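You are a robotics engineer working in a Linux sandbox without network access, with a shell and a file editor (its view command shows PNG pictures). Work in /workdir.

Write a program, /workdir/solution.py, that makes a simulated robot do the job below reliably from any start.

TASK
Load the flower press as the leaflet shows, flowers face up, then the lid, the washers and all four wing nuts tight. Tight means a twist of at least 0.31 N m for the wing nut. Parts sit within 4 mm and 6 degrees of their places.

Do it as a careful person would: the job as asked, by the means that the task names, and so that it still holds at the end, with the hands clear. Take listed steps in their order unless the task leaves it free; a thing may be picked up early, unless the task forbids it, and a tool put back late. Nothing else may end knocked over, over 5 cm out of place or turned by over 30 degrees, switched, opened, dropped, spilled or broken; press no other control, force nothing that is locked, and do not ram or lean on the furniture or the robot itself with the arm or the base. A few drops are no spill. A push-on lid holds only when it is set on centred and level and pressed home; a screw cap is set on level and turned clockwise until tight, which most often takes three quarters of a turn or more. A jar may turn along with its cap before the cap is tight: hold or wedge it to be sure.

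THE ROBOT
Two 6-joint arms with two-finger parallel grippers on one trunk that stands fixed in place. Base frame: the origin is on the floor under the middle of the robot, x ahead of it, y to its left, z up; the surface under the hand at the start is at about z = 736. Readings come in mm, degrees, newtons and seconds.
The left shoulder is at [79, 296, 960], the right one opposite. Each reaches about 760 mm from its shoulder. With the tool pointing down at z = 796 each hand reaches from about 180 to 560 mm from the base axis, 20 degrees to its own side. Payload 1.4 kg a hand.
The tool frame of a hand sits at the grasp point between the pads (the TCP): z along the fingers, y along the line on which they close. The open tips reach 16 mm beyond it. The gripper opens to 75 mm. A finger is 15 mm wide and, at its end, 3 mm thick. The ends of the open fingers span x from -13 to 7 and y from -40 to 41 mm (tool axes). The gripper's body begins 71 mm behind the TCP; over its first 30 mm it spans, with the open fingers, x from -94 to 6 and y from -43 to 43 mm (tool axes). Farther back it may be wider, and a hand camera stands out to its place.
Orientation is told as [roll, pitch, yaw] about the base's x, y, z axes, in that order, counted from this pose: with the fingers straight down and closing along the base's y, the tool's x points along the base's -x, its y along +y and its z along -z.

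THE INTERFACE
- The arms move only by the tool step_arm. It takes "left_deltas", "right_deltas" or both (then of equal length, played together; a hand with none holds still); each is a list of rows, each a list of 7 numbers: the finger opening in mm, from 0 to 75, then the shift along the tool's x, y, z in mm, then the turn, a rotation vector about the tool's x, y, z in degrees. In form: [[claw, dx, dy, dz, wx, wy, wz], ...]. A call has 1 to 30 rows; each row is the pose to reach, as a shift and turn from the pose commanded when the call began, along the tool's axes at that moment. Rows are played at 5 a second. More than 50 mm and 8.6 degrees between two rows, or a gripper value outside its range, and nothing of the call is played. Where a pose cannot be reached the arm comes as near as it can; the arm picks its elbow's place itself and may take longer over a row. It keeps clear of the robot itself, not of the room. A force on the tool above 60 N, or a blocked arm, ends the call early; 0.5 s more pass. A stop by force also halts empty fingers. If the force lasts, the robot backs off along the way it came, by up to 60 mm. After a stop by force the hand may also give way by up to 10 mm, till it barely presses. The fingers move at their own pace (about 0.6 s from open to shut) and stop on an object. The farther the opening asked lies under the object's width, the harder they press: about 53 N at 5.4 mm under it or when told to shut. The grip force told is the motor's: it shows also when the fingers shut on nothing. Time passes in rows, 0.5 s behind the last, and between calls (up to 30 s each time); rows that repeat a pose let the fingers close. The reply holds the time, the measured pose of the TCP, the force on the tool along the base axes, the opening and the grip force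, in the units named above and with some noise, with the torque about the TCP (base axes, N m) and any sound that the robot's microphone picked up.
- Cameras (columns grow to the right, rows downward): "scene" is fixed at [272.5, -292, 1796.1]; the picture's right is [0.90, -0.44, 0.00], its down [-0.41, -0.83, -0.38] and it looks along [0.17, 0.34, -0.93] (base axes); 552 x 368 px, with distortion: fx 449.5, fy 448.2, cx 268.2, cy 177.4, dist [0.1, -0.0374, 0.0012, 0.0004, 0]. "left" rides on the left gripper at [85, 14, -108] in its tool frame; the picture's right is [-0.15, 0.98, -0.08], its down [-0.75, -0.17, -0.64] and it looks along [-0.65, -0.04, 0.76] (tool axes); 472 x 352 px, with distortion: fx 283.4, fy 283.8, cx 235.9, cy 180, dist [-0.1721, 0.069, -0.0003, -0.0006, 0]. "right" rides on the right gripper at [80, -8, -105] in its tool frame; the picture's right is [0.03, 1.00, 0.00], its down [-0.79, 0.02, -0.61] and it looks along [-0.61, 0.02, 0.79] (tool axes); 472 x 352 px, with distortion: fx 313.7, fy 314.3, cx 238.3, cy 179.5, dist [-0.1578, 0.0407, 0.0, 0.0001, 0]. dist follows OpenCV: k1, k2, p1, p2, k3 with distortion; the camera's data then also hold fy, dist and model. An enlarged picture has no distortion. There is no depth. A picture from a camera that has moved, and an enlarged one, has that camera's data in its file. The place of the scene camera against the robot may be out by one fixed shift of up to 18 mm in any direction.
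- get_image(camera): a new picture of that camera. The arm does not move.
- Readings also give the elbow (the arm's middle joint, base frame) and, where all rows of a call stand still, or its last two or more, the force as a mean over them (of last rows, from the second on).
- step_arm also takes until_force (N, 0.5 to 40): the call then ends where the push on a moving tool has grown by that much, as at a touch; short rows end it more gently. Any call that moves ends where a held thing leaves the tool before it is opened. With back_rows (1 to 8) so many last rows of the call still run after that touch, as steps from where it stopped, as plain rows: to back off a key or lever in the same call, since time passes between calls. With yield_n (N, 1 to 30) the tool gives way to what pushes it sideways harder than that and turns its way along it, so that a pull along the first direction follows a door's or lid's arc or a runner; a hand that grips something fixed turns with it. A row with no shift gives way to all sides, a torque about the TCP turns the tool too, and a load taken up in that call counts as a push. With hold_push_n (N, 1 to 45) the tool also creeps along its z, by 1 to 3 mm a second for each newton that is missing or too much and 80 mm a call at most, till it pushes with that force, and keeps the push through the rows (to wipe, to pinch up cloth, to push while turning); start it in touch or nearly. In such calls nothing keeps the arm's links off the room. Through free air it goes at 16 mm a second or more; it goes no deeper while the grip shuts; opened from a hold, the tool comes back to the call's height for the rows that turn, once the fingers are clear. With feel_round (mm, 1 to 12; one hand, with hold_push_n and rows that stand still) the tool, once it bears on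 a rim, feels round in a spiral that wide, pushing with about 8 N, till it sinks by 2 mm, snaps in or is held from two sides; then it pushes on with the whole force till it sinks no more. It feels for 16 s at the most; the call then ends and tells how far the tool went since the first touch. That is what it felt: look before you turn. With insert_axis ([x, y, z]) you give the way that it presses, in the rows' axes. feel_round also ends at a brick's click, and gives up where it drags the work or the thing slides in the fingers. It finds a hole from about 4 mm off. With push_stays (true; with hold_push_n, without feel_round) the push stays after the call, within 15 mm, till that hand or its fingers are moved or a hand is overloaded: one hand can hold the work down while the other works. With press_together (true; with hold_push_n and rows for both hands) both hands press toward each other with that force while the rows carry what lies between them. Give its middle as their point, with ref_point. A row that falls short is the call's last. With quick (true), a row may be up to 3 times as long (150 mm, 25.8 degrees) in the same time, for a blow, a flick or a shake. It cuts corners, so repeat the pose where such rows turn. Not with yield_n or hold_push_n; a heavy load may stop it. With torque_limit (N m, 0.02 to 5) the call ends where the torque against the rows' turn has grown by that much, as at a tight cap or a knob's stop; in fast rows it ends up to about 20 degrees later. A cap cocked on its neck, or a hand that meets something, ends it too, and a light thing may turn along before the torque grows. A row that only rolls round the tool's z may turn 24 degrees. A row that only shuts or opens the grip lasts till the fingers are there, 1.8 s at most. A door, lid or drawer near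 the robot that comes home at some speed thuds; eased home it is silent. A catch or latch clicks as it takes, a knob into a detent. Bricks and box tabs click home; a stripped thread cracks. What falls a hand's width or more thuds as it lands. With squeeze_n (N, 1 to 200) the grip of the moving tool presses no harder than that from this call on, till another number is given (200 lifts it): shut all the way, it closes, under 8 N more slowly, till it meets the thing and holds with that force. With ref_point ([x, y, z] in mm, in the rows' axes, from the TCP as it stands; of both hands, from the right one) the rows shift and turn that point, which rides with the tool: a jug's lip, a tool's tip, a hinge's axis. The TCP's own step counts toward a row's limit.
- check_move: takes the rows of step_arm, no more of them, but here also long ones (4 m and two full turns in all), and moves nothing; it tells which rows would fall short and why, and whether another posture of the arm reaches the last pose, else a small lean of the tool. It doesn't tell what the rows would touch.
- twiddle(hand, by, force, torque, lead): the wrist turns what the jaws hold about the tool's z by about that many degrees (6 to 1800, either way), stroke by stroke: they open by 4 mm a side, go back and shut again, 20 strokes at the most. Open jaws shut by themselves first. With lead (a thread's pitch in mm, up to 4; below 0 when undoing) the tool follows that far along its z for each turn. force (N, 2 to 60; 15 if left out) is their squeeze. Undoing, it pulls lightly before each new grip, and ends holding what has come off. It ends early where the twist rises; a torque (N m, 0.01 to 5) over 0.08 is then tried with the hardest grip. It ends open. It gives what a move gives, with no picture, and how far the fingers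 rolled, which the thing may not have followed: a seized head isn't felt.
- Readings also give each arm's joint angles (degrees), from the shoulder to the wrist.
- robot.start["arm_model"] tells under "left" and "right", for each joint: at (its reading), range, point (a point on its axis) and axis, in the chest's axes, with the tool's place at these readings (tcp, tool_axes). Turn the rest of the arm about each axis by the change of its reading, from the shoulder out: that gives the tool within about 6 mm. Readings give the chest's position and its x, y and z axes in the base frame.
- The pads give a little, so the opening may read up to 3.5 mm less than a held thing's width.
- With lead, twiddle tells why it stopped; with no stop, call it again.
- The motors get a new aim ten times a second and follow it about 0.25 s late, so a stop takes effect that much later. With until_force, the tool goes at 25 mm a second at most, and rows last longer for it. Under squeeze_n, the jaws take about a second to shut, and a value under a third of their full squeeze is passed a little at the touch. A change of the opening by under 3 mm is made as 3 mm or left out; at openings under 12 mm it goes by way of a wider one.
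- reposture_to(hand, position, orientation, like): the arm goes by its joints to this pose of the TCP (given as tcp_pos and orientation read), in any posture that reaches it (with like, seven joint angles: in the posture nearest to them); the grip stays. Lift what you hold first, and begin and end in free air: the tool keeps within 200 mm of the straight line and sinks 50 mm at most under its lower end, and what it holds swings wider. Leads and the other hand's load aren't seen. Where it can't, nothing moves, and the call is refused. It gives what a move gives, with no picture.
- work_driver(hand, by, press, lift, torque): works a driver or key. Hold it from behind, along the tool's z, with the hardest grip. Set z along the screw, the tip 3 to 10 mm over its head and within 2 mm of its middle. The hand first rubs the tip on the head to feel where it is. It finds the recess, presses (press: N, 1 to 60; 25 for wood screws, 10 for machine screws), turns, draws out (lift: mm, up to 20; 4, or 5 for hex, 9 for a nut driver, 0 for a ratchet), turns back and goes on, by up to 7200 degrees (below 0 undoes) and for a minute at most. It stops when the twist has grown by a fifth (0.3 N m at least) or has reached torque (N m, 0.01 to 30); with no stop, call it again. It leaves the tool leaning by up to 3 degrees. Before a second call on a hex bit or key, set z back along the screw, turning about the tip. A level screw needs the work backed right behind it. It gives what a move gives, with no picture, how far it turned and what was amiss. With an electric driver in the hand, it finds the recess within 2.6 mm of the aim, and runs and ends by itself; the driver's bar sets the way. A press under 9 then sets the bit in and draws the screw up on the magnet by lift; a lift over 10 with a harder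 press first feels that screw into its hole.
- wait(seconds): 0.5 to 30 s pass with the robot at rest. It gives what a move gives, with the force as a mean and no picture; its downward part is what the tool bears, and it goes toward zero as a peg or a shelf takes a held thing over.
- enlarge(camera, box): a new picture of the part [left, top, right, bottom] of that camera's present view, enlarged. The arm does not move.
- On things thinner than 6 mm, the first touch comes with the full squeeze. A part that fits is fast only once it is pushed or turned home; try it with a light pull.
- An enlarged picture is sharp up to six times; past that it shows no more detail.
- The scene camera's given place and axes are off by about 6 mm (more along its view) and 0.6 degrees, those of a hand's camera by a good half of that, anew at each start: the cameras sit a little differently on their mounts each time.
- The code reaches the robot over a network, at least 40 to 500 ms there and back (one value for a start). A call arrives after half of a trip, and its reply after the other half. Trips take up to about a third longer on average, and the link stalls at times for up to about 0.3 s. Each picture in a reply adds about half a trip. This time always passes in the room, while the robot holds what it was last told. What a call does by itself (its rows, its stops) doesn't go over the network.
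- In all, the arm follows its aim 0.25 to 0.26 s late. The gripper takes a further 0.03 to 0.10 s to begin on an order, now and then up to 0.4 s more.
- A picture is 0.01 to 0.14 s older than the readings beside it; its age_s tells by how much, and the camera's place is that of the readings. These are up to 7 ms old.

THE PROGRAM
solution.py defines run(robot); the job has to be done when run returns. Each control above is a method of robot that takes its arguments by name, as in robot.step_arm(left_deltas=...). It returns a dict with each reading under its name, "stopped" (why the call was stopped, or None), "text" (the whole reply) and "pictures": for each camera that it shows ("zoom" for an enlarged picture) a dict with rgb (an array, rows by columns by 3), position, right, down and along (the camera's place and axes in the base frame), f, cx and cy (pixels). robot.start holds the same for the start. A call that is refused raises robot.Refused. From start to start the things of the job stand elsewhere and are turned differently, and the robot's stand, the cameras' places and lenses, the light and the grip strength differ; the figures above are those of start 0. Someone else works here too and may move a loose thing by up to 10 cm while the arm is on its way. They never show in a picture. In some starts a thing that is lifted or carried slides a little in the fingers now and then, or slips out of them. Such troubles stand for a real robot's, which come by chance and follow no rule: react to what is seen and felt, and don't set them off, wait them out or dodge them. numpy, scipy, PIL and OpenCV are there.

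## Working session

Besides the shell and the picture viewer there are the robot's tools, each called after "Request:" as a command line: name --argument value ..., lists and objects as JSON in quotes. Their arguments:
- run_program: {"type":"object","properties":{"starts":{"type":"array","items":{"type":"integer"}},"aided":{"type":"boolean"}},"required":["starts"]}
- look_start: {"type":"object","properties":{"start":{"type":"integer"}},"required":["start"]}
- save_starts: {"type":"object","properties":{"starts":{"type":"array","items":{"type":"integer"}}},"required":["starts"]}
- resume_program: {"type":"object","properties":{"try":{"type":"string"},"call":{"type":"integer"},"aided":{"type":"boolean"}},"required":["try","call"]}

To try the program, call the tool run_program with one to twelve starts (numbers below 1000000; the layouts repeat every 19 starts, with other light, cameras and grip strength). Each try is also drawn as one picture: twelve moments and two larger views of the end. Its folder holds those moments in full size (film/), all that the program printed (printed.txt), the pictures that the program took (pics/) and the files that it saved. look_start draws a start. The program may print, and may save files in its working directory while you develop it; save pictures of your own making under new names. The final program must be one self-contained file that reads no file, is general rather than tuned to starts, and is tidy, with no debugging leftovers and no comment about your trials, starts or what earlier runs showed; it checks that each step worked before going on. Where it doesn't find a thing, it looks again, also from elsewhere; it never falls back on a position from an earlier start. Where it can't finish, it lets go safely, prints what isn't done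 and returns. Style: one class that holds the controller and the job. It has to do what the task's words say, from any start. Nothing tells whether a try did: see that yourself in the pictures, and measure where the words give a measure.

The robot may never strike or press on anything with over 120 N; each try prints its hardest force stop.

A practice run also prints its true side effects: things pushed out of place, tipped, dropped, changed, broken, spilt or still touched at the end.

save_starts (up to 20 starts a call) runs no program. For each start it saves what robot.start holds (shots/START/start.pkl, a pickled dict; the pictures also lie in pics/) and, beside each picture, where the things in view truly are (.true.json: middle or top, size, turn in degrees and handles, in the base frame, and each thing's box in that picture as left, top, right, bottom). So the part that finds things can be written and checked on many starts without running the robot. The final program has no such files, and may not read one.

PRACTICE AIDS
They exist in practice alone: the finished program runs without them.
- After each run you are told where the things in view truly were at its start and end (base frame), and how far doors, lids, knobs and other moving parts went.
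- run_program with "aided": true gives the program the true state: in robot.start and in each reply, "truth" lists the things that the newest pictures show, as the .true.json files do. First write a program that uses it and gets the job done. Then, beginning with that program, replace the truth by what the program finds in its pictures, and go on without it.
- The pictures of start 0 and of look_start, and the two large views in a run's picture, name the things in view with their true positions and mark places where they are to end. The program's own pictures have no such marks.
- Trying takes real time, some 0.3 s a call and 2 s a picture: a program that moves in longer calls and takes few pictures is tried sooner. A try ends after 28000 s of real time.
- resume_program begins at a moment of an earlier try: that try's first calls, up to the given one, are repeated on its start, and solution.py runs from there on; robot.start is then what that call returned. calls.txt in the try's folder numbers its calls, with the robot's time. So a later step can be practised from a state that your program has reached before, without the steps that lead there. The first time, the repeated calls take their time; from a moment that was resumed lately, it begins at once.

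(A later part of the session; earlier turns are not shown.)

```bash
cd /workdir && sed -n 1,345p src/60_hands.py
```

```text
    # ------------------------------------------------------------------ grasping

    SQUEEZE = {"card": 7, "lid": 50, "washer": 20, "nut": 25, "base": 50, "tray": 50}
    WIDTHS = {"card": (43, 55), "lid": (19, 27), "washer": (13.5, 19), "nut": (1.2, 34), "base": (1.5, 68),
              "tray": (1.5, 7), "pinched": (1.3, 22)}
    BARRED = 200.0

    def clearance(self, tool, claw, held=None):
        """How much room the hand has beside it in a pose; its fingertips may just touch the ground."""
        hand = self.hand_at(shifted(tool, 3 * UP), claw)
        points = apply(hand.frame, self.hand_points(claw))
        room = points[:, 2].min() - self.table
        for other in self.others(held):
            near = points[self.outside(other, points) < 25]
            if len(near):
                corners = apply(other.frame, self.corners(other))
                room = min(room, self.distance(other, near), self.distance(hand, corners))
        return room

    def strain(self, arm, tool, claw, held=None):
        """A cost for a pose that grows as reach and room get tight, and passes BARRED where they fail."""
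        reach = min(self.solve(arm, shifted(tool, height * UP))[1] for height in (0, 45))
        if reach < 3:
            return 2 * self.BARRED - reach
        room = self.clearance(tool, claw, held)
        return 20 / min(reach, 25) + (10 / min(room, 5) if room > 2 else self.BARRED + 10 - 5 * room)

    def holds(self, thing):
        """Ways to take a thing: the spot under the fingertips, the hand's yaw against the thing's,
        how far ahead of the spot the fingers are, their pitch, roll and opening, and a cost."""
        around = range(0, 360, 15)
        if thing.kind == "tray":
            rim = thing.parts[1].points[:, 0].mean()
            return [((rim, y, 5), yaw, 0, 0, 0, 26, 0) for y in (-70, 0, 70) for yaw in (-90, 90)]
        if thing.kind == "base" and any(part.kind == "lid" for part in self.fitted):
            return [((0, 0, 67), yaw, 0, pitch, 0, 45, pitch / 10) for yaw, pitch in product(around, (0, 20))]
        if thing.kind == "base":
            pairs = product((-52, 52), (0, 180), (0, 15, 30))
            return ([((x, 0, 54), yaw, 0, pitch, 0, 75, pitch / 20) for x, yaw, pitch in pairs]
                    + [((x, y, 58), yaw, 0, 35, 0, 26, 12) for x, y in self.STUDS for yaw in around[::2]])
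        if thing.kind == "card":
            return self.card_holds(thing)
        if thing.kind == "lid":
            return [((0, 0, 17), yaw, 0, pitch, 0, 50, pitch / 10 + abs(wrap(yaw - 90, 180)) / 60)
                    for yaw, pitch in product(around, range(0, 45, 8))]
        if thing.kind == "washer":
            centred = [((0, 0, low), yaw, 0, pitch, roll, 32, low + pitch / 5 + abs(roll) / 3)
                       for low, yaw, pitch, roll in product((-4.5, -0.4), around, range(0, 45, 8), (0, -7, 7))
                       if low < -1 or not roll]
            beside_a_ridge = [((0, 0, -0.4), yaw, ahead, pitch, 0, 27, 10 + 3 * abs(ahead) + abs(pitch) / 5)
                              for yaw, ahead, pitch in product(range(0, 360, 8), (2, 3.5, -2.5), (0, 14, -14, -26))]
            return centred + beside_a_ridge
        if lean(thing.frame) < 45:
            return [((0, 0, low), yaw, ahead, pitch, 0, 18, low / 3 + pitch / 5)
                    for (low, ahead), yaw, pitch in product(((6.5, 14), (9, 13), (11.5, 12)), (0, 180), (0, 15, 30))]
        to_stand_up = [(90, pitch, (45 - pitch) / 5) for pitch in (27, 36, 45) if lean(thing.frame) - pitch < 77]
        to_lay_better = [(yaw, pitch, 9 + pitch / 10) for yaw, pitch in product((-90, 90), (0, 20, 35))]
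        by_wing_tips = [((0, 0, 13), yaw, 0, pitch, 0, claw, cost + (claw < 45))
                        for (yaw, pitch, cost), claw in product(to_stand_up + to_lay_better, (39, 45))]
        return by_wing_tips + [((0, 0, 9), yaw + half, 0, pitch, 0, 30 + abs(yaw) / 4, 18 + abs(yaw) / 5 + pitch / 10)
                               for yaw, half, pitch in product(range(-60, 61, 20), (0, 180), (0, 20, 35))]

    def card_holds(self, card):
        """A card is taken across its width, by an end to turn it over; a raised edge may be pinched by its faces."""
        raised, side = card.frame[2, 3] > self.table + 17, np.sign(card.frame[2, 1])
        holds = [((x, 0, low), yaw, 0, pitch, 0, 68, low + pitch / 3 - 25)
                 for (x, yaw), low, pitch in product(((48, 0), (-48, 180)), (-4.5, -0.4), (-16, -24, -32))
                 if card.face_down and not raised]
        if abs(card.frame[2, 1]) > 0.35:
            ways = product((16, 21), (1, -1), (0, -15, 15, -30, 30, -40, 40), (80, 65, 50))
            holds += [((0, y * side, 2), 90 + 90 * way, ahead, 0, roll * way * side, 28,
                       (y + abs(ahead) / 2 - roll) / 4) for y, way, ahead, roll in ways]
        if card.askew:
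            ways = product((-4.5, -0.4), (0, 180), (-13, 0, -26, 13, -39), (5, -10, 20, -25, 35), (68, 60))
            return holds + [((0, 0, low), yaw, ahead, pitch, 0, claw, low + abs(ahead + 13) / 5 + abs(pitch - 5) / 3)
                            for low, yaw, ahead, pitch, claw in ways]
        ways = product((1,) if raised else (-4.5, -2, -0.4), (0, 180), (5, -10, 20), (0, -3, 3))
        return holds + [((0, 0, low), yaw, -13, pitch, roll, 68, low + abs(roll) + abs(pitch - 5))
                        for low, yaw, pitch, roll in ways if low < -1 or not roll]

    def grasp_pose(self, thing, spot, yaw, ahead, pitch, roll):
        """The tool's pose for one of a thing's holds; beside a lying nut the fingertips touch the ground."""
        if thing.askew:
            return thing.frame @ self.grasp_pose(self.make_thing(thing.kind, np.eye(4)), spot, yaw, ahead, pitch, roll)
        yaw += bearing(thing.frame[:, 0])
        place = apply(thing.frame, np.multiply(spot, thing.scale)) + spin(yaw)[:, 0] * ahead
        lowest = place[2] if lean(thing.frame) < 45 else apply(thing.frame, self.corners(thing))[:, 2].min() - 0.4
        tool = self.aimed(place, yaw, pitch, roll, point=(0.5 + pitch / 18, 0, 10))
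        return shifted(tool, UP * (lowest - apply(tool, [(6.5, 0, 16), (-5.5, 0, 16)])[:, 2].min()))

    def choose_grasp(self, thing, errand):
        """The best hand and grasp for a thing, or None; errand gives the cost of what follows."""
        best, least = None, self.BARRED
        for *hold, claw, cost in sorted(self.holds(thing), key=lambda hold: hold[-1]):
            tool = self.grasp_pose(thing, *hold)
            cost += 3 * thing.tried.count(hold)
            for arm in self.arms if cost + 2.8 < least else ():
                total = cost + self.strain(arm, tool, claw)
                if total < least and thing.askew:
                    total += 2 * self.BARRED * any(self.clearance(tool, claw - way, thing) < 2 for way in (8, 16))
                if total < least:
                    total += errand(arm, thing, inverse(tool) @ thing.frame)
                if total < least:
                    best, least = Record(arm=arm, hold=hold, claw=claw), total
        print('grasp', thing.kind, self.middle(thing), best and (best.arm.name, best.hold, best.claw, '%.1f' % least))  # DEV
        return best

    def seize(self, thing, grasp):
        """Closes a hand on a thing, unless the thing is no longer where it was."""
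        def goal(height=0):
            tool = self.grasp_pose(thing, *grasp.hold)
            return shifted(tool, height * (-tool[:3, 2] if thing.pinched else UP))

        def seen(reach):
            view = self.close_up(arm, thing, 10)
            slant = norm(unit(self.middle(thing) - view.frame[:3, 3])[:2])
            return self.best_fit(thing, self.nearby(thing), [view], [2, 2, 1.5 * slant ** 5, 0, 0, 3], reach) > 0.5

        arm, expected = grasp.arm, thing.frame
        thing.pinched = thing.kind == "card" and grasp.claw < self.WIDTHS["card"][0]
        self.travel(arm, goal(35), grasp.claw)
        self.anchor(arm)
        there = seen(8) if thing.kind == "tray" or thing.askew else self.spot(thing, [self.close_up(arm, thing)])
        if not there or self.apart(thing, expected, thing.frame) > 12 or thing.frame[:, 0] @ expected[:, 0] < 0:
            return False
        self.move(arm, goal(22), goal(1), step=5)
        for attempt in range(4):
            if not seen(4):
                break
            self.settle(arm, goal(), within=0.7, angle=1.0, tries=4)
            print('   settled', gap(goal(), self.hand(arm)), arm.q)  # DEV
            if attempt and norm(gap(goal(), self.hand(arm))[:3]) < attempt + 0.3:
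                return self.close_on(arm, thing)
        self.move(arm, shifted(self.hand(arm), 35 * UP))
        return False

    def shut(self, arm, thing):
        """Closes the fingers until they stop, as hard as suits a thing; returns their opening."""
        for rows in (4, 1, 1, 1):
            if self.opening(arm) - self.grip(arm, 0, rows, squeeze_n=self.SQUEEZE[thing.kind]) < 0.5:
                break
        return self.opening(arm)

    def close_on(self, arm, thing):
        """Shuts a hand and notes how the thing has come to sit in it; tells whether it met the thing."""
        self.shut(arm, thing)
        middle, starts, tilt = self.middle(thing), self.nearby(thing), 5 * (thing.kind == "nut")
        if tilt:
            starts = [pose(spin(yaw), middle) @ shifted(thing.frame, -middle) for yaw in (0, -15, 15, -30, 30)]
        spread = [2, 2, 0.1 + tilt / 10, tilt, tilt, 3 + tilt]
        self.best_fit(thing, starts, [self.close_up(arm, thing, 10)], spread, 4, enough=0.85)
        thing.taken_at, thing.width = self.hand(arm), self.opening(arm)
        thing.grip = thing.first_grip = inverse(thing.taken_at) @ thing.frame
        print('  seized', self.opening(arm), gap(self.hand(arm), self.grasp_pose(thing, *thing.tried[-1])))  # DEV
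        least, most = self.WIDTHS["pinched" if thing.pinched else thing.kind]
        if least <= thing.width <= most:
            return True
        self.let_go(arm)
        return False

    def pick_up(self, thing, errand):
        """Lifts a thing; returns the arm that holds it, or None once the thing has been looked for anew."""
        grasp = self.choose_grasp(thing, errand)
        thing.tried.append(grasp and grasp.hold)
        if grasp and self.seize(thing, grasp):
            arm = grasp.arm
            arm.held, arm.load = thing, np.r_[UP * (thing.kind == "lid"), 0, 0, 0]
            check = self.feel_pinched if thing.pinched else self.see_held
            if self.move(arm, shifted(self.hand(arm), 25 * UP), step=5) and check(arm):
                return arm
            if self.opening(arm) > 1.2:
                self.move(arm, shifted(thing.taken_at, 2 * UP), step=5)
            self.let_go(arm)
        if self.find_again(thing, 30):
            barred = thing.tried[-2:] == [None, None]
            stubborn = len(thing.tried) % 3 == 0 and self.underside(thing) < self.table + 8
            if thing.kind == "card" and thing.tried == [None]:
                self.shift_tray(self.tray_berth(self.press.frame))
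            elif barred or stubborn:
                self.dislodge(thing)
        return None

    def dislodge(self, thing):
        """Gets a thing out of a corner: draws it into the open, or else slides the press away from it."""
        before = self.middle(thing)
        self.draw_clear(thing)
        if not self.find_again(thing, 30):
            return
        if norm(self.middle(thing) - before) > 8:
            thing.tried = [None]
        elif 0 < self.outside(self.press, self.middle(thing)) < 40:
            self.make_room(thing)
            thing.tried = [None]
            self.find_again(thing, 30)

    def draw_clear(self, thing):
        """Draws a thing that no grasp fits into the open, with the fingertips on top of it.

        A card that is caught on a dowel is rubbed lengthwise instead, so that it drops into place.
        """
        place, last, choices = self.middle(thing), thing.frame, [(self.BARRED, None, None, None)]
        top = apply(last, [0, 0, 33]) if thing.kind == "lid" else place + 3 * UP
        large = thing.kind in ("card", "lid")
        ways = [40 * spin(angle)[:, 0] for angle in range(0, 360, 20)]
        if thing.kind == "card" and norm((place - self.middle(self.press))[:2]) < 12:
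            ways = [12 * (-1) ** len(thing.tried) * self.press.frame[:3, 0]]
        for way in ways:
            lane = place + 5 * UP * (thing.kind != "nut") + np.outer((0.3, 0.6, 1, 1.3), way)
            thing.frame, thing.askew = shifted(last, way), False
            if large:
                thing.frame = pose(spin(bearing(last[:, 0])), [*thing.frame[:2, 3], max(self.grounds(thing))])
            if min(self.distance(other, lane) for other in self.others(thing)) > 4:
                stuck, remote = self.choose_grasp(thing, lambda *_: 0) is None, abs(place[0] + way[0] - 380)
                uphill = -(way @ last[:3, 2]) * (thing.kind != "nut")
                for arm, yaw, pitch in product(self.arms, range(0, 360, 30), (0, 25, 50)):
                    tool = self.aimed(top, yaw, pitch, point=(min(pitch, 6), 0, 16))
                    cost = sum(self.strain(arm, shifted(tool, shift), 6, thing) for shift in (0, way))
                    choices.append((cost + 40 * stuck + pitch / 5 + remote / 10 + uphill / 4, arm, tool, way))
        _, arm, tool, way = min(choices, key=lambda choice: choice[0])
        thing.frame = last
        print('draw', '%.1f' % _, way, tool is not None and (bearing(-tool[:, 0]), lean(tool)))  # DEV
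        if arm and self.travel(arm, shifted(tool, 23 * UP), 6):
            first = then = -7 * UP
            if large:
                way, first = 1.4 * way, -11 * UP
                then = first - UP * (last[2, 3] - apply(last, self.corners(thing))[:, 2].min())
            self.move(arm, *(shifted(tool, shift) for shift in (first, way + then, way + 23 * UP)), step=4)
            thing.frame = shifted(last, 0.6 * way)

    def tip_over(self, washer):
        """Strokes down across the top of a washer that stands or leans on its rim, so that it falls flat."""
        def room(way):
            lane = self.middle(washer) + np.outer((5, 10, 15), way)
            return min(self.distance(other, lane) for other in self.others(washer))

        def cost(choice):
            strains = [self.strain(choice[0], shifted(choice[1], reach * way), 0, washer) for reach in (-12, 16)]
            return sum(strains) - lean(choice[1]) / 10

        corners, normal = apply(washer.frame, self.corners(washer)), unit(washer.frame[:3, 2] * [1, 1, 0])
        top, way = corners[corners[:, 2].argmax()], max((normal, -normal), key=room)
        tools = [self.aimed(top, bearing(way) + yaw, pitch, point=(min(pitch, 6), 0, 16))
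                 for yaw, pitch in product((-90, 90), (0, 25))]
        arm, tool = min(product(self.arms, tools), key=cost)
        washer.tried.append("stroke")
        stroke = [shifted(tool, reach * way + (height - len(washer.tried) % 4) * UP)
                  for reach, height in ((-12, 20), (-12, 3), (-2, -2), (16, -5), (16, 20))]
        print('tip', way, '%.0f %.1f' % (lean(washer.frame), cost((arm, tool))))  # DEV
        if cost((arm, tool)) < self.BARRED and self.travel(arm, stroke[0], 0):
            self.move(arm, *stroke[1:], step=4)
        if self.find_again(washer, 35) and not washer.askew:
            washer.tried = []

    def still_holds(self, arm):
        """Whether the fingers are as far apart as when they closed on what they hold."""
        return abs(self.opening(arm) - arm.held.width) < 0.5 + 0.3 * min(arm.held.width, 10)

    def feel_pinched(self, arm):
        """Tells whether a card hangs between the fingers by its faces, and notes how."""
        card = arm.held
        x, z = np.sign(card.grip[0, 0]), np.sign(card.grip[1, 2])
        card.grip = pose(np.array([[x, 0, 0], [0, 0, z], [0, -x * z, 0]]), [card.grip[0, 3], -2 * z, 30])
        card.width = self.shut(arm, card)
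        print('  pinched', card.width)  # DEV
        return 1.3 < card.width < 10

    def see_held(self, arm, views=None):
        """Measures how a thing sits in the fingers; tells whether it is still there, about as it was taken."""
        thing, tool = arm.held, self.hand(arm)
        thing.frame = tool @ thing.grip
        if not self.still_holds(arm):
            return False
        views = views or [self.close_up(arm, thing, 12)]
        starts = [tool @ nudged(thing.grip, np.array([x, 0, 0, 0, pitch, 0]))
                  for pitch, x in product((0, -10, 10), (0, -2.5, 2.5, -5, 5))]
        support = self.best_fit(thing, starts, views, (2.5, 1, 2.5, 1.5, 3, 2), 4, tool)
        print('   held %.2f %d' % (support, self.tries), gap(inverse(tool) @ thing.frame, thing.grip), self.opening(arm))  # DEV
        if support > 0.55:
            thing.grip = inverse(tool) @ thing.frame
        return support > 0.55 and norm(gap(thing.grip, thing.first_grip)[3:5]) < 25

    def let_go(self, arm):
        """Opens a hand a little and draws it up."""
        if arm.held:
            arm.held.frame = self.hand(arm) @ arm.held.grip
        self.grip(arm, min(75, max(self.opening(arm) + 12, 18)))
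        arm.held, arm.load = None, np.zeros(6)
        self.move(arm, shifted(self.hand(arm), 35 * UP), step=8)

    def fetch(self, kind, face, errand, placed):
        """Gets a loose thing of a kind into a hand, unless it has fallen into its place; returns the thing.

        What has strayed onto the press is taken first.
        """
        def trouble(thing):
            on_press = self.outside(self.press, self.middle(thing)) < 60 * thing.askew
            return thing.frame[0, 3] + 3 * lean(thing.frame) + 150 * len(thing.tried) - 1500 * on_press

        searches = 0
        for _ in range(30):
            choice = [thing for thing in self.loose(kind) if thing.face == face]
            strayed = kind == "card" and not searches and self.lacks(kind)
            if strayed or all(len(thing.tried) >= self.DOUBTFUL + 2 * searches for thing in choice):
                searches += 1
                if searches > 3:
                    break
                self.take_stock([kind], [(500,), (250, 420, 590), (300, 470)][searches - 1])
                continue
            thing = min(choice, key=trouble)
            if thing.face_down or (kind == "card" and lean(thing.frame) > 20):
                self.lay_face_up(thing)
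            elif kind == "nut" and lean(thing.frame) > 45:
                self.set_aside(thing)
            elif kind == "washer" and thing.askew:
                self.tip_over(thing)
            elif placed(thing) or self.pick_up(thing, errand):
                return thing
        raise RuntimeError(f"no {face or kind} could be {'picked up' if choice else 'found'}")

    def lay_face_up(self, card):
        """Lets a card tip face up onto a free spot, or else lays it where it can be taken by an end."""
        def feasible(face_down, flat, tool):
            wrist = self.chain(arm, self.solve(arm, tool)[0])[2][3:5]
            wrist = np.vstack([wrist, np.linspace(wrist[1], apply(tool, [-44, 0, -130]), 4)])
            if self.strain(arm, tool, card.width + 14, card) > 8 or self.distance(self.press, wrist) < 65:
                return False
            card.frame, card.askew, card.face_down = flat, False, face_down
            then = self.choose_grasp(card, lambda *_: 0)
            return then and (not face_down or then.hold[0][0])

        arm = self.pick_up(card, lambda arm, *_: 5 * (arm is self.right))
        if not arm:
            return
        card.tried, choices = [], []
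        end, side = np.sign(inverse(card.grip)[:2, 3])
        ways = [([0, -112 * end, 0], [37 * end, 0, rise], False) for rise in (3, 20, 40) if card.face_down]
        ways.append(([0, 0, 0], [0, 0, 1], card.face_down))
        if card.width < 10:
            over = 1 if card.face_down else -1
            ways = [([side * (90 + 30 * over), 0, 0], [0, 13 * side * over, 2], False)]
        for x, y, yaw in product(range(260, 600, 25), range(-200, 450, 25), range(0, 360, 20)):
            flat = pose(spin(yaw), [x, y, self.table])
            edge = self.footprint(card, flat)
            room = min(edge[:, 0].min() - 210, *(self.outside(other, edge).min() for other in self.others(card)))
            stretch = norm((flat[:3, 3] - arm.shoulder)[:2])
```

```bash
cd /workdir && cat tmp/dev_050.py; ls runs | tail -20; grep -v '^  \[' runs/050_start7/printed.txt | tail -70 | cut -c1-200
```

```text
import sys; sys.path.insert(0,'/workdir/dev')
from harness import *
def run(robot):
    sys.stdout=open('log.txt','w',buffering=1); Dev.budget=1900; Dev.between=1600; d=Dev(robot)
    try:
        d.calibrate(); d.get_to_know(); d.take_stock(['washer'],(500,),[d.right]); d.mark('stock')
        rng=np.random.default_rng(int(abs(d.scene_pose[0,3]))+1)
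        def truth(p):
            d.peer(d.right,p,290,90,0); d.look(d.right); t=d.true('washer',p,True)[0]; print('  TRUE',t['centre'],t['yaw'],t['tilt'],d.n); return t
        ws=list(d.loose('washer')); homes=[]; d.KIT=dict(d.KIT,washer=len(ws))
        for k,w in enumerate(ws):
            w.face='done'
            if len(homes)>2 or d.outside(d.loose('lid')[0],d.middle(w))<14: continue
            home=w.frame; arm=d.pick_up(w,lambda a,*_:5*(a is d.left))
            if not arm: continue
            off=rng.uniform(4.8,8)*(-1 if d.outside(d.loose('lid')[0],d.middle(w))<45 else rng.choice([-1,1]))
            tool=shifted(w.taken_at,d.parts_tray.frame[:3,0]*off+UP*rng.uniform(0,3)+UP*4*(abs(w.taken_at[:3,1]@d.parts_tray.frame[:3,0])>.5)); print('DROP',off)
            d.travel(arm,shifted(tool,15*UP)); d.move(arm,tool,step=4); d.settle(arm,tool,within=0.7,angle=2,tries=3); d.let_go(arm)
            truth(d.middle(w)); d.forget(w); homes.append(home)
        d.mark('dropped')
        while homes:
            w=d.fetch('washer',None,lambda a,*_:5*(a is d.left),lambda t:False); arm=next(a for a in d.arms if a.held)
            print('HELD',w.taken_at[:3,3],lean(w.frame),d.n); w.face='done'
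            homes.sort(key=lambda h:-norm((h-w.frame)[:2,3])); d.put_down(arm,shifted(w.taken_at,homes.pop()[:3,3]-(w.taken_at@w.grip)[:3,3]+UP))
        d.mark('SUCCESS')
    except Exception: traceback.print_exc(file=sys.stdout); d.mark('fail')
041_start113
041_start114
041_start115
041_start116
041_start117
041_start118
041_start119
041_start120
041_start121
041_start122
049_start0
049_start10
049_start5
049_start7
050_start0
050_start10
050_start4
050_start5
050_start7
050_start8
```

```bash
cd /workdir && ls runs/050_start7 | head -30; f=$(find runs/050_start7 -name log.txt); grep -v '^  \[' $f | grep -v '^grasp washer.*None' | grep -E 'draw|TRUE|DROP|HELD|seized|tip|mark|==' | tail -50 | cut -c1-200; sed -n 345,420p src/60_hands.py
```

```text
calls.txt
ck_114.pkl
ck_174.pkl
ck_734.pkl
film
film.png
log.txt
pics
printed.txt
solution.py
views.pkl
  seized 17.3 [ 0.13  0.37  0.3   0.52 -0.1  -0.11]
DROP -7.7906116425509495
  TRUE [523.0, -159.0, 744.0] -67.0 32 134
  seized 17.3 [0.19 0.65 0.34 0.26 0.06 0.25]
DROP -7.358602776332289
  TRUE [557.0, -273.0, 739.0] 86.0 0 152
  seized 17.5 [0.31 0.18 0.94 0.47 0.17 0.23]
DROP -7.632412561357963
  TRUE [539.0, -216.0, 739.0] -71.0 0 173
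tip [-0.92 -0.4   0.  ] 36 -12.2
draw 17.9 [-40.   0.   0.] (119.99999999999999, 180.0)
draw 16.9 [-40.   0.   0.] (90.0, 180.0)
  seized 17.1 [ 0.39  0.03  0.31  0.23 -0.21  0.02]
HELD [ 513.74 -224.22  754.54] 0.5516300642935521 291
draw 18.4 [-40.   0.   0.] (-90.00000000000001, 180.0)
draw 12.5 [-40.   0.   0.] (-59.99999999999999, 180.0)
  seized 17.3 [-0.73  1.06  0.17  0.16 -0.08  0.56]
HELD [ 459.52 -164.95  754.36] 1.0450622645995482 375
draw 17.0 [-40.   0.   0.] (90.0, 180.0)
draw 15.1 [-40.   0.   0.] (59.99999999999999, 180.0)
draw 16.6 [-6.95 39.39  0.  ] (-0.0, 180.0)
draw 15.2 [-20.   -34.64   0.  ] (-0.0, 180.0)
draw 16.9 [ 6.95 39.39  0.  ] (-0.0, 180.0)
    if time.time()-T0>Dev.budget or (Dev.budget<1e9 and time.time()-max(T0,Dev.marked)>Dev.between) or (Dev.budget<1e9 and os.path.exists('/workdir/STOP')): Dev.budget=1e9; raise KeyError('dev budget'
            stretch = norm((flat[:3, 3] - arm.shoulder)[:2])
            for turn, offset, face_down in ways if room > 8 else ():
                stance = self.resting(card, spin(yaw) @ rot(turn), apply(flat, offset))
                cost = 40 * face_down + offset[2] / 4 + max(stretch - 440 + 110 * face_down, 0) / 6 - min(room, 40) / 3
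                choices.append((cost + 8 * (x < 300 and abs(y) < 120), face_down, flat, stance @ inverse(card.grip)))
        choices.sort(key=lambda choice: choice[0])
        self.put_down(arm, next((choice[3] for choice in choices if feasible(*choice[1:])), card.taken_at))

    def set_aside(self, nut, reserved=()):
        """Puts a nut on a free spot near the robot, as nearly upright as the hand can turn it."""
        arm = self.pick_up(nut, lambda arm, *_: 5 * (arm is self.left))
        if arm:
            nut.tried = []
            self.put_down(arm, self.berth(arm, nut, reserved))

    def berth(self, arm, nut, reserved):
        """The tool's pose for setting a nut down; should it stay on its side, the next grasp can stand it up."""
        def placed(tilt, yaw=0, spot=np.zeros(3)):
            return self.resting(nut, spin(yaw) @ rot([tilt, 0, 0]), spot) @ inverse(nut.grip)

        def drop(tilt):
            return max(0.0, -apply(placed(tilt), self.hand_points(44))[:, 2].min())

        def awkward(tilt):
            pitch, roll = placed(tilt)[2, :2]
            return max(0, pitch - 0.56, -pitch - 0.72, abs(roll) - 0.2, drop(tilt) / 40 - 0.1)

        tilt = min((0, 10, 20, 28, 35, 41, 96, 118), key=awkward)
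        spots = np.array(list(product(range(220, 420, 20), range(-380, 400, 20), [self.table + drop(tilt) + 0.5])))
        room = np.min([self.outside(other, spots) for other in (*self.others(nut), *reserved)], axis=0)
        stretch = np.abs(norm((spots - arm.shoulder)[:, :2]) - 290)
        at_trunk = (spots[:, 0] < 290) & (np.abs(spots[:, 1]) < 190)
        merit = np.minimum(room, 55) - (stretch / 35) ** 2 - 25 * (spots[:, 1] > -130) - 25 * at_trunk
        choices = []
        for rank, spot in enumerate(spots[np.argsort(-merit)[:40:2]]):
            for yaw in range(0, 360, 15):
                cost = rank / 5 + self.strain(arm, placed(tilt, yaw, spot), 44, nut)
                if tilt > 30 and cost < self.BARRED:
                    cost += min(self.strain(arm, self.aimed(spot + 15 * UP, yaw + 90, 45), 45, nut), 50)
                choices.append((cost, placed(tilt, yaw, spot)))
            if min(cost for cost, _ in choices) < rank + 8:
                break
        print('  berth', tilt, '%.1f' % drop(tilt), rank, *[(c, t[:3, 3], bearing(-t[:, 0])) for c, t in [min(choices, key=lambda pair: pair[0])]])  # DEV
        return min(choices, key=lambda pair: pair[0])[1]

    def put_down(self, arm, tool):
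        """Lets go of the held thing with the hand in a pose, and looks where it has come to rest."""
        thing = arm.held
        if self.travel(arm, shifted(tool, 15 * UP)) and self.move(arm, tool, step=4):
            self.settle(arm, tool, within=(3, 3, 0.8), angle=2, tries=2)
        self.let_go(arm)
        self.find_again(thing, 50 if thing.kind == "card" else 25, arm)
```

```bash
cd /workdir && grep -v '^  \[' runs/050_start7/log.txt | awk '/HELD \[ 459/{f=1} f' | grep -v '^grasp washer' | cut -c1-170 | head -90; tail -40 runs/050_start7/printed.txt | cut -c1-200
```

```text
HELD [ 459.52 -164.95  754.36] 1.0450622645995482 375
   settled [-1.43 -1.23 -9.39  0.61  0.07 -0.15] [  8.62  58.67  67.26  54.37  89.28 -80.4 ]
   settled [-1.11  0.11 -9.17  0.72  0.16 -0.09] [  8.64  58.64  67.4   54.18  89.5  -80.59]
   settled [-0.88 -1.25 -8.88  0.6   0.23 -0.16] [  8.5   58.48  67.69  53.9   89.3  -80.8 ]
   settled [-0.62 -0.94 -8.6   0.53  0.77 -0.21] [  8.48  57.89  68.9   52.7   89.3  -80.8 ]
draw 17.0 [-40.   0.   0.] (90.0, 180.0)
   settled [-1.06  1.1  -9.4  -0.47  0.03  0.09] [  6.4   61.61  61.28  57.38  88.21 -37.31]
   settled [-0.82  1.14 -9.15 -0.5   0.34  0.29] [  6.31  61.19  62.12  56.63  88.2  -37.3 ]
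   settled [-0.95  0.07 -9.14 -0.46  0.28  0.28] [  6.53  61.26  61.99  56.75  88.3  -37.39]
   settled [-0.84  0.69 -9.18 -0.39  0.19  0.26] [  6.52  61.31  61.91  56.9   88.38 -37.6 ]
   settled [-0.73  0.17 -9.06  0.36  0.02  0.03] [  7.71  59.48  65.69  55.2   89.12 -50.9 ]
   settled [-0.7  -1.43 -9.13  0.5   0.35 -0.16] [  7.7   59.15  66.3   54.58  89.2  -50.7 ]
   settled [-0.63  0.21 -8.51  0.86  0.55 -0.29] [  7.8   58.98  66.77  54.07  89.58 -50.57]
   settled [-1.03 -1.16 -9.1   0.47  0.4  -0.18] [  7.62  59.14  66.33  54.51  89.18 -50.69]
draw 15.1 [-40.   0.   0.] (59.99999999999999, 180.0)
   settled [-1.75 -0.24 -8.99 -0.44  0.56 -0.06] [ 2.6  59.42 65.63 54.72 88.2   4.4 ]
   settled [-1.64 -0.5  -8.79 -0.43  0.16  0.15] [ 2.68 59.93 64.73 55.52 88.23  4.39]
   settled [-1.53 -0.34 -8.72 -0.45  0.55  0.05] [ 2.6  59.42 65.69 54.67 88.2   4.1 ]
   settled [-1.95 -0.74 -9.1  -0.64  0.84 -0.1 ] [ 2.78 59.09 66.19 54.19 88.09  3.79]
   settled [-0.15  0.42 -9.15 -0.16  0.04  0.29] [ 4.24 59.4  65.7  55.21 88.47 -9.68]
   settled [-0.15 -0.31 -8.82 -0.16  0.05 -0.1 ] [ 4.33 59.35 65.81 55.08 88.57 -9.99]
   settled [-0.23 -0.23 -8.65  0.08 -0.11 -0.1 ] [ 4.32 59.55 65.5  55.37 88.78 -9.99]
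   settled [-0.3   0.15 -8.57  0.26  0.45 -0.08] [ 4.34 58.99 66.61 54.33 89.02 -9.81]
draw 16.6 [-6.95 39.39  0.  ] (-0.0, 180.0)
   settled [-0.44  0.07 -8.53 -0.53  0.4  -0.11] [ 5.38 59.68 65.25 54.96 88.1   6.2 ]
   settled [-1.11 -0.56 -8.72 -0.49  0.06  0.05] [ 5.57 60.12 64.42 55.72 88.2   6.49]
   settled [-0.64 -0.45 -8.48 -0.61  0.43 -0.05] [ 5.52 59.6  65.36 54.85 88.1   6.21]
   settled [-1.12 -0.23 -8.74 -0.61  0.44  0.05] [ 5.39 59.59 65.3  54.9  88.1   6.2 ]
   settled [-0.94  0.04 -8.75  0.34  0.41 -0.14] [ 7.32 59.7  65.2  55.09 89.09 -7.59]
   settled [-1.09  0.18 -8.59  0.66  0.49  0.05] [ 7.27 59.61 65.34 54.94 89.33 -7.51]
   settled [-1.23 -0.86 -8.57  0.27  0.49 -0.03] [ 7.2  59.58 65.37 54.88 89.02 -7.7 ]
   settled [-1.19 -1.76 -8.82 -0.12  0.27 -0.26] [ 7.04 59.8  64.9  55.31 88.59 -7.99]
draw 15.2 [-20.   -34.64   0.  ] (-0.0, 180.0)
   settled [-0.93 -0.78 -8.72 -0.33  0.3   0.12] [ 2.24 56.9  70.59 52.49 88.39  3.49]
   settled [-1.39 -0.64 -8.67 -0.32  0.26  0.17] [ 2.24 56.99 70.49 52.6  88.39  3.49]
   settled [-1.4  -0.67 -8.65 -0.32  0.24  0.22] [ 2.25 56.99 70.49 52.6  88.39  3.49]
   settled [-1.34 -0.66 -8.77 -0.33  0.62  0.21] [ 2.21 56.59 71.21 51.92 88.4   3.5 ]
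   settled [-1.33  0.08 -8.71 -0.27  0.59  0.3 ] [  3.6   56.31  71.69  51.68  88.48 -10.1 ]
   settled [-1.62  0.04 -8.91 -0.24  0.17  0.39] [  3.6   56.87  70.7   52.61  88.5  -10.1 ]
   settled [-0.85  0.37 -8.69 -0.3   0.67  0.21] [  3.59  56.17  71.95  51.47  88.4  -10.61]
   settled [-1.46  0.21 -9.06 -0.28  0.26  0.32] [  3.53  56.69  71.    52.4   88.4  -10.62]
draw 16.9 [ 6.95 39.39  0.  ] (-0.0, 180.0)
   settled [-0.99 -0.76 -8.91 -0.28  0.18  0.1 ] [ 5.22 58.55 67.42 54.19 88.39  6.81]
   settled [-1.24 -0.67 -8.77 -0.32  0.32 -0.09] [ 5.31 58.41 67.7  53.89 88.29  6.41]
   settled [-1.23 -0.82 -9.03 -0.31  0.22 -0.05] [ 5.29 58.49 67.51 54.12 88.3   6.5 ]
   settled [-1.3  -0.83 -8.89 -0.32  0.34 -0.03] [ 5.31 58.39 67.69 53.9  88.3   6.48]
   settled [-0.82 -0.26 -8.97  0.06  0.12  0.18] [ 6.89 58.47 67.57 54.2  88.71 -7.1 ]
   settled [-0.7  -1.16 -9.1   0.08  0.22 -0.18] [ 6.8  58.3  67.87 53.97 88.7  -7.3 ]
   settled [-0.63 -0.31 -8.56  0.44  0.52 -0.28] [ 7.06 58.01 68.47 53.38 89.2  -7.09]
   settled [-1.56 -0.17 -8.82  0.18  0.28 -0.19] [ 6.87 58.39 67.76 53.96 88.91 -7.08]
Traceback (most recent call last):
  File "solution.py", line 22, in run
    w=d.fetch('washer',None,lambda a,*_:5*(a is d.left),lambda t:False); arm=next(a for a in d.arms if a.held)
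  File "/workdir/dev/fp.py", line 1729, in fetch
    elif placed(thing) or self.pick_up(thing, errand):
                          ~~~~~~~~~~~~^^^^^^^^^^^^^^^
  File "/workdir/dev/fp.py", line 1587, in pick_up
    if self.find_again(thing, 30):
       ~~~~~~~~~~~~~~~^^^^^^^^^^^
  File "/workdir/dev/fp.py", line 1379, in find_again
    there = self.inspect(arm or self.nearer_arm(self.middle(thing)), thing, half)
  File "/workdir/dev/fp.py", line 1364, in inspect
    views.append(self.close_up(arm, thing, half + 6))
                 ~~~~~~~~~~~~~^^^^^^^^^^^^^^^^^^^^^^
  File "/workdir/dev/fp.py", line 1357, in close_up
    return self.look(arm, self.around(self.middle(thing), np.abs(self.corners(thing)[:, 0]).max() + margin))
           ~~~~~~~~~^^^^^^^^^^^^^^^^^^^^^^^^^^^^^^^^^^^^^^^^^^^^^^^^^^^^^^^^^^^^^^^^^^^^^^^^^^^^^^^^^^^^^^^^
  File "/workdir/dev/harness.py", line 26, in look
    v=super().look(*a,**k); v.n=s.n; v.truth=getattr(s,'truth',None)
  File "/workdir/dev/fp.py", line 475, in look
    picture = self.call("enlarge", camera=name, box=box)["pictures"]["zoom"]
              ~~~~~~~~~^^^^^^^^^^^^^^^^^^^^^^^^^^^^^^^^^
  File "/workdir/dev/harness.py", line 17, in call
    if time.time()-T0>Dev.budget or (Dev.budget<1e9 and time.time()-max(T0,Dev.marked)>Dev.between) or (Dev.budget<1e9 and os.path.exists('/workdir/STOP')): Dev.budget=1e
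                                                                                                                                                                          
KeyError: 'dev budget'
CK fail 734 t=1230 real=1888
```

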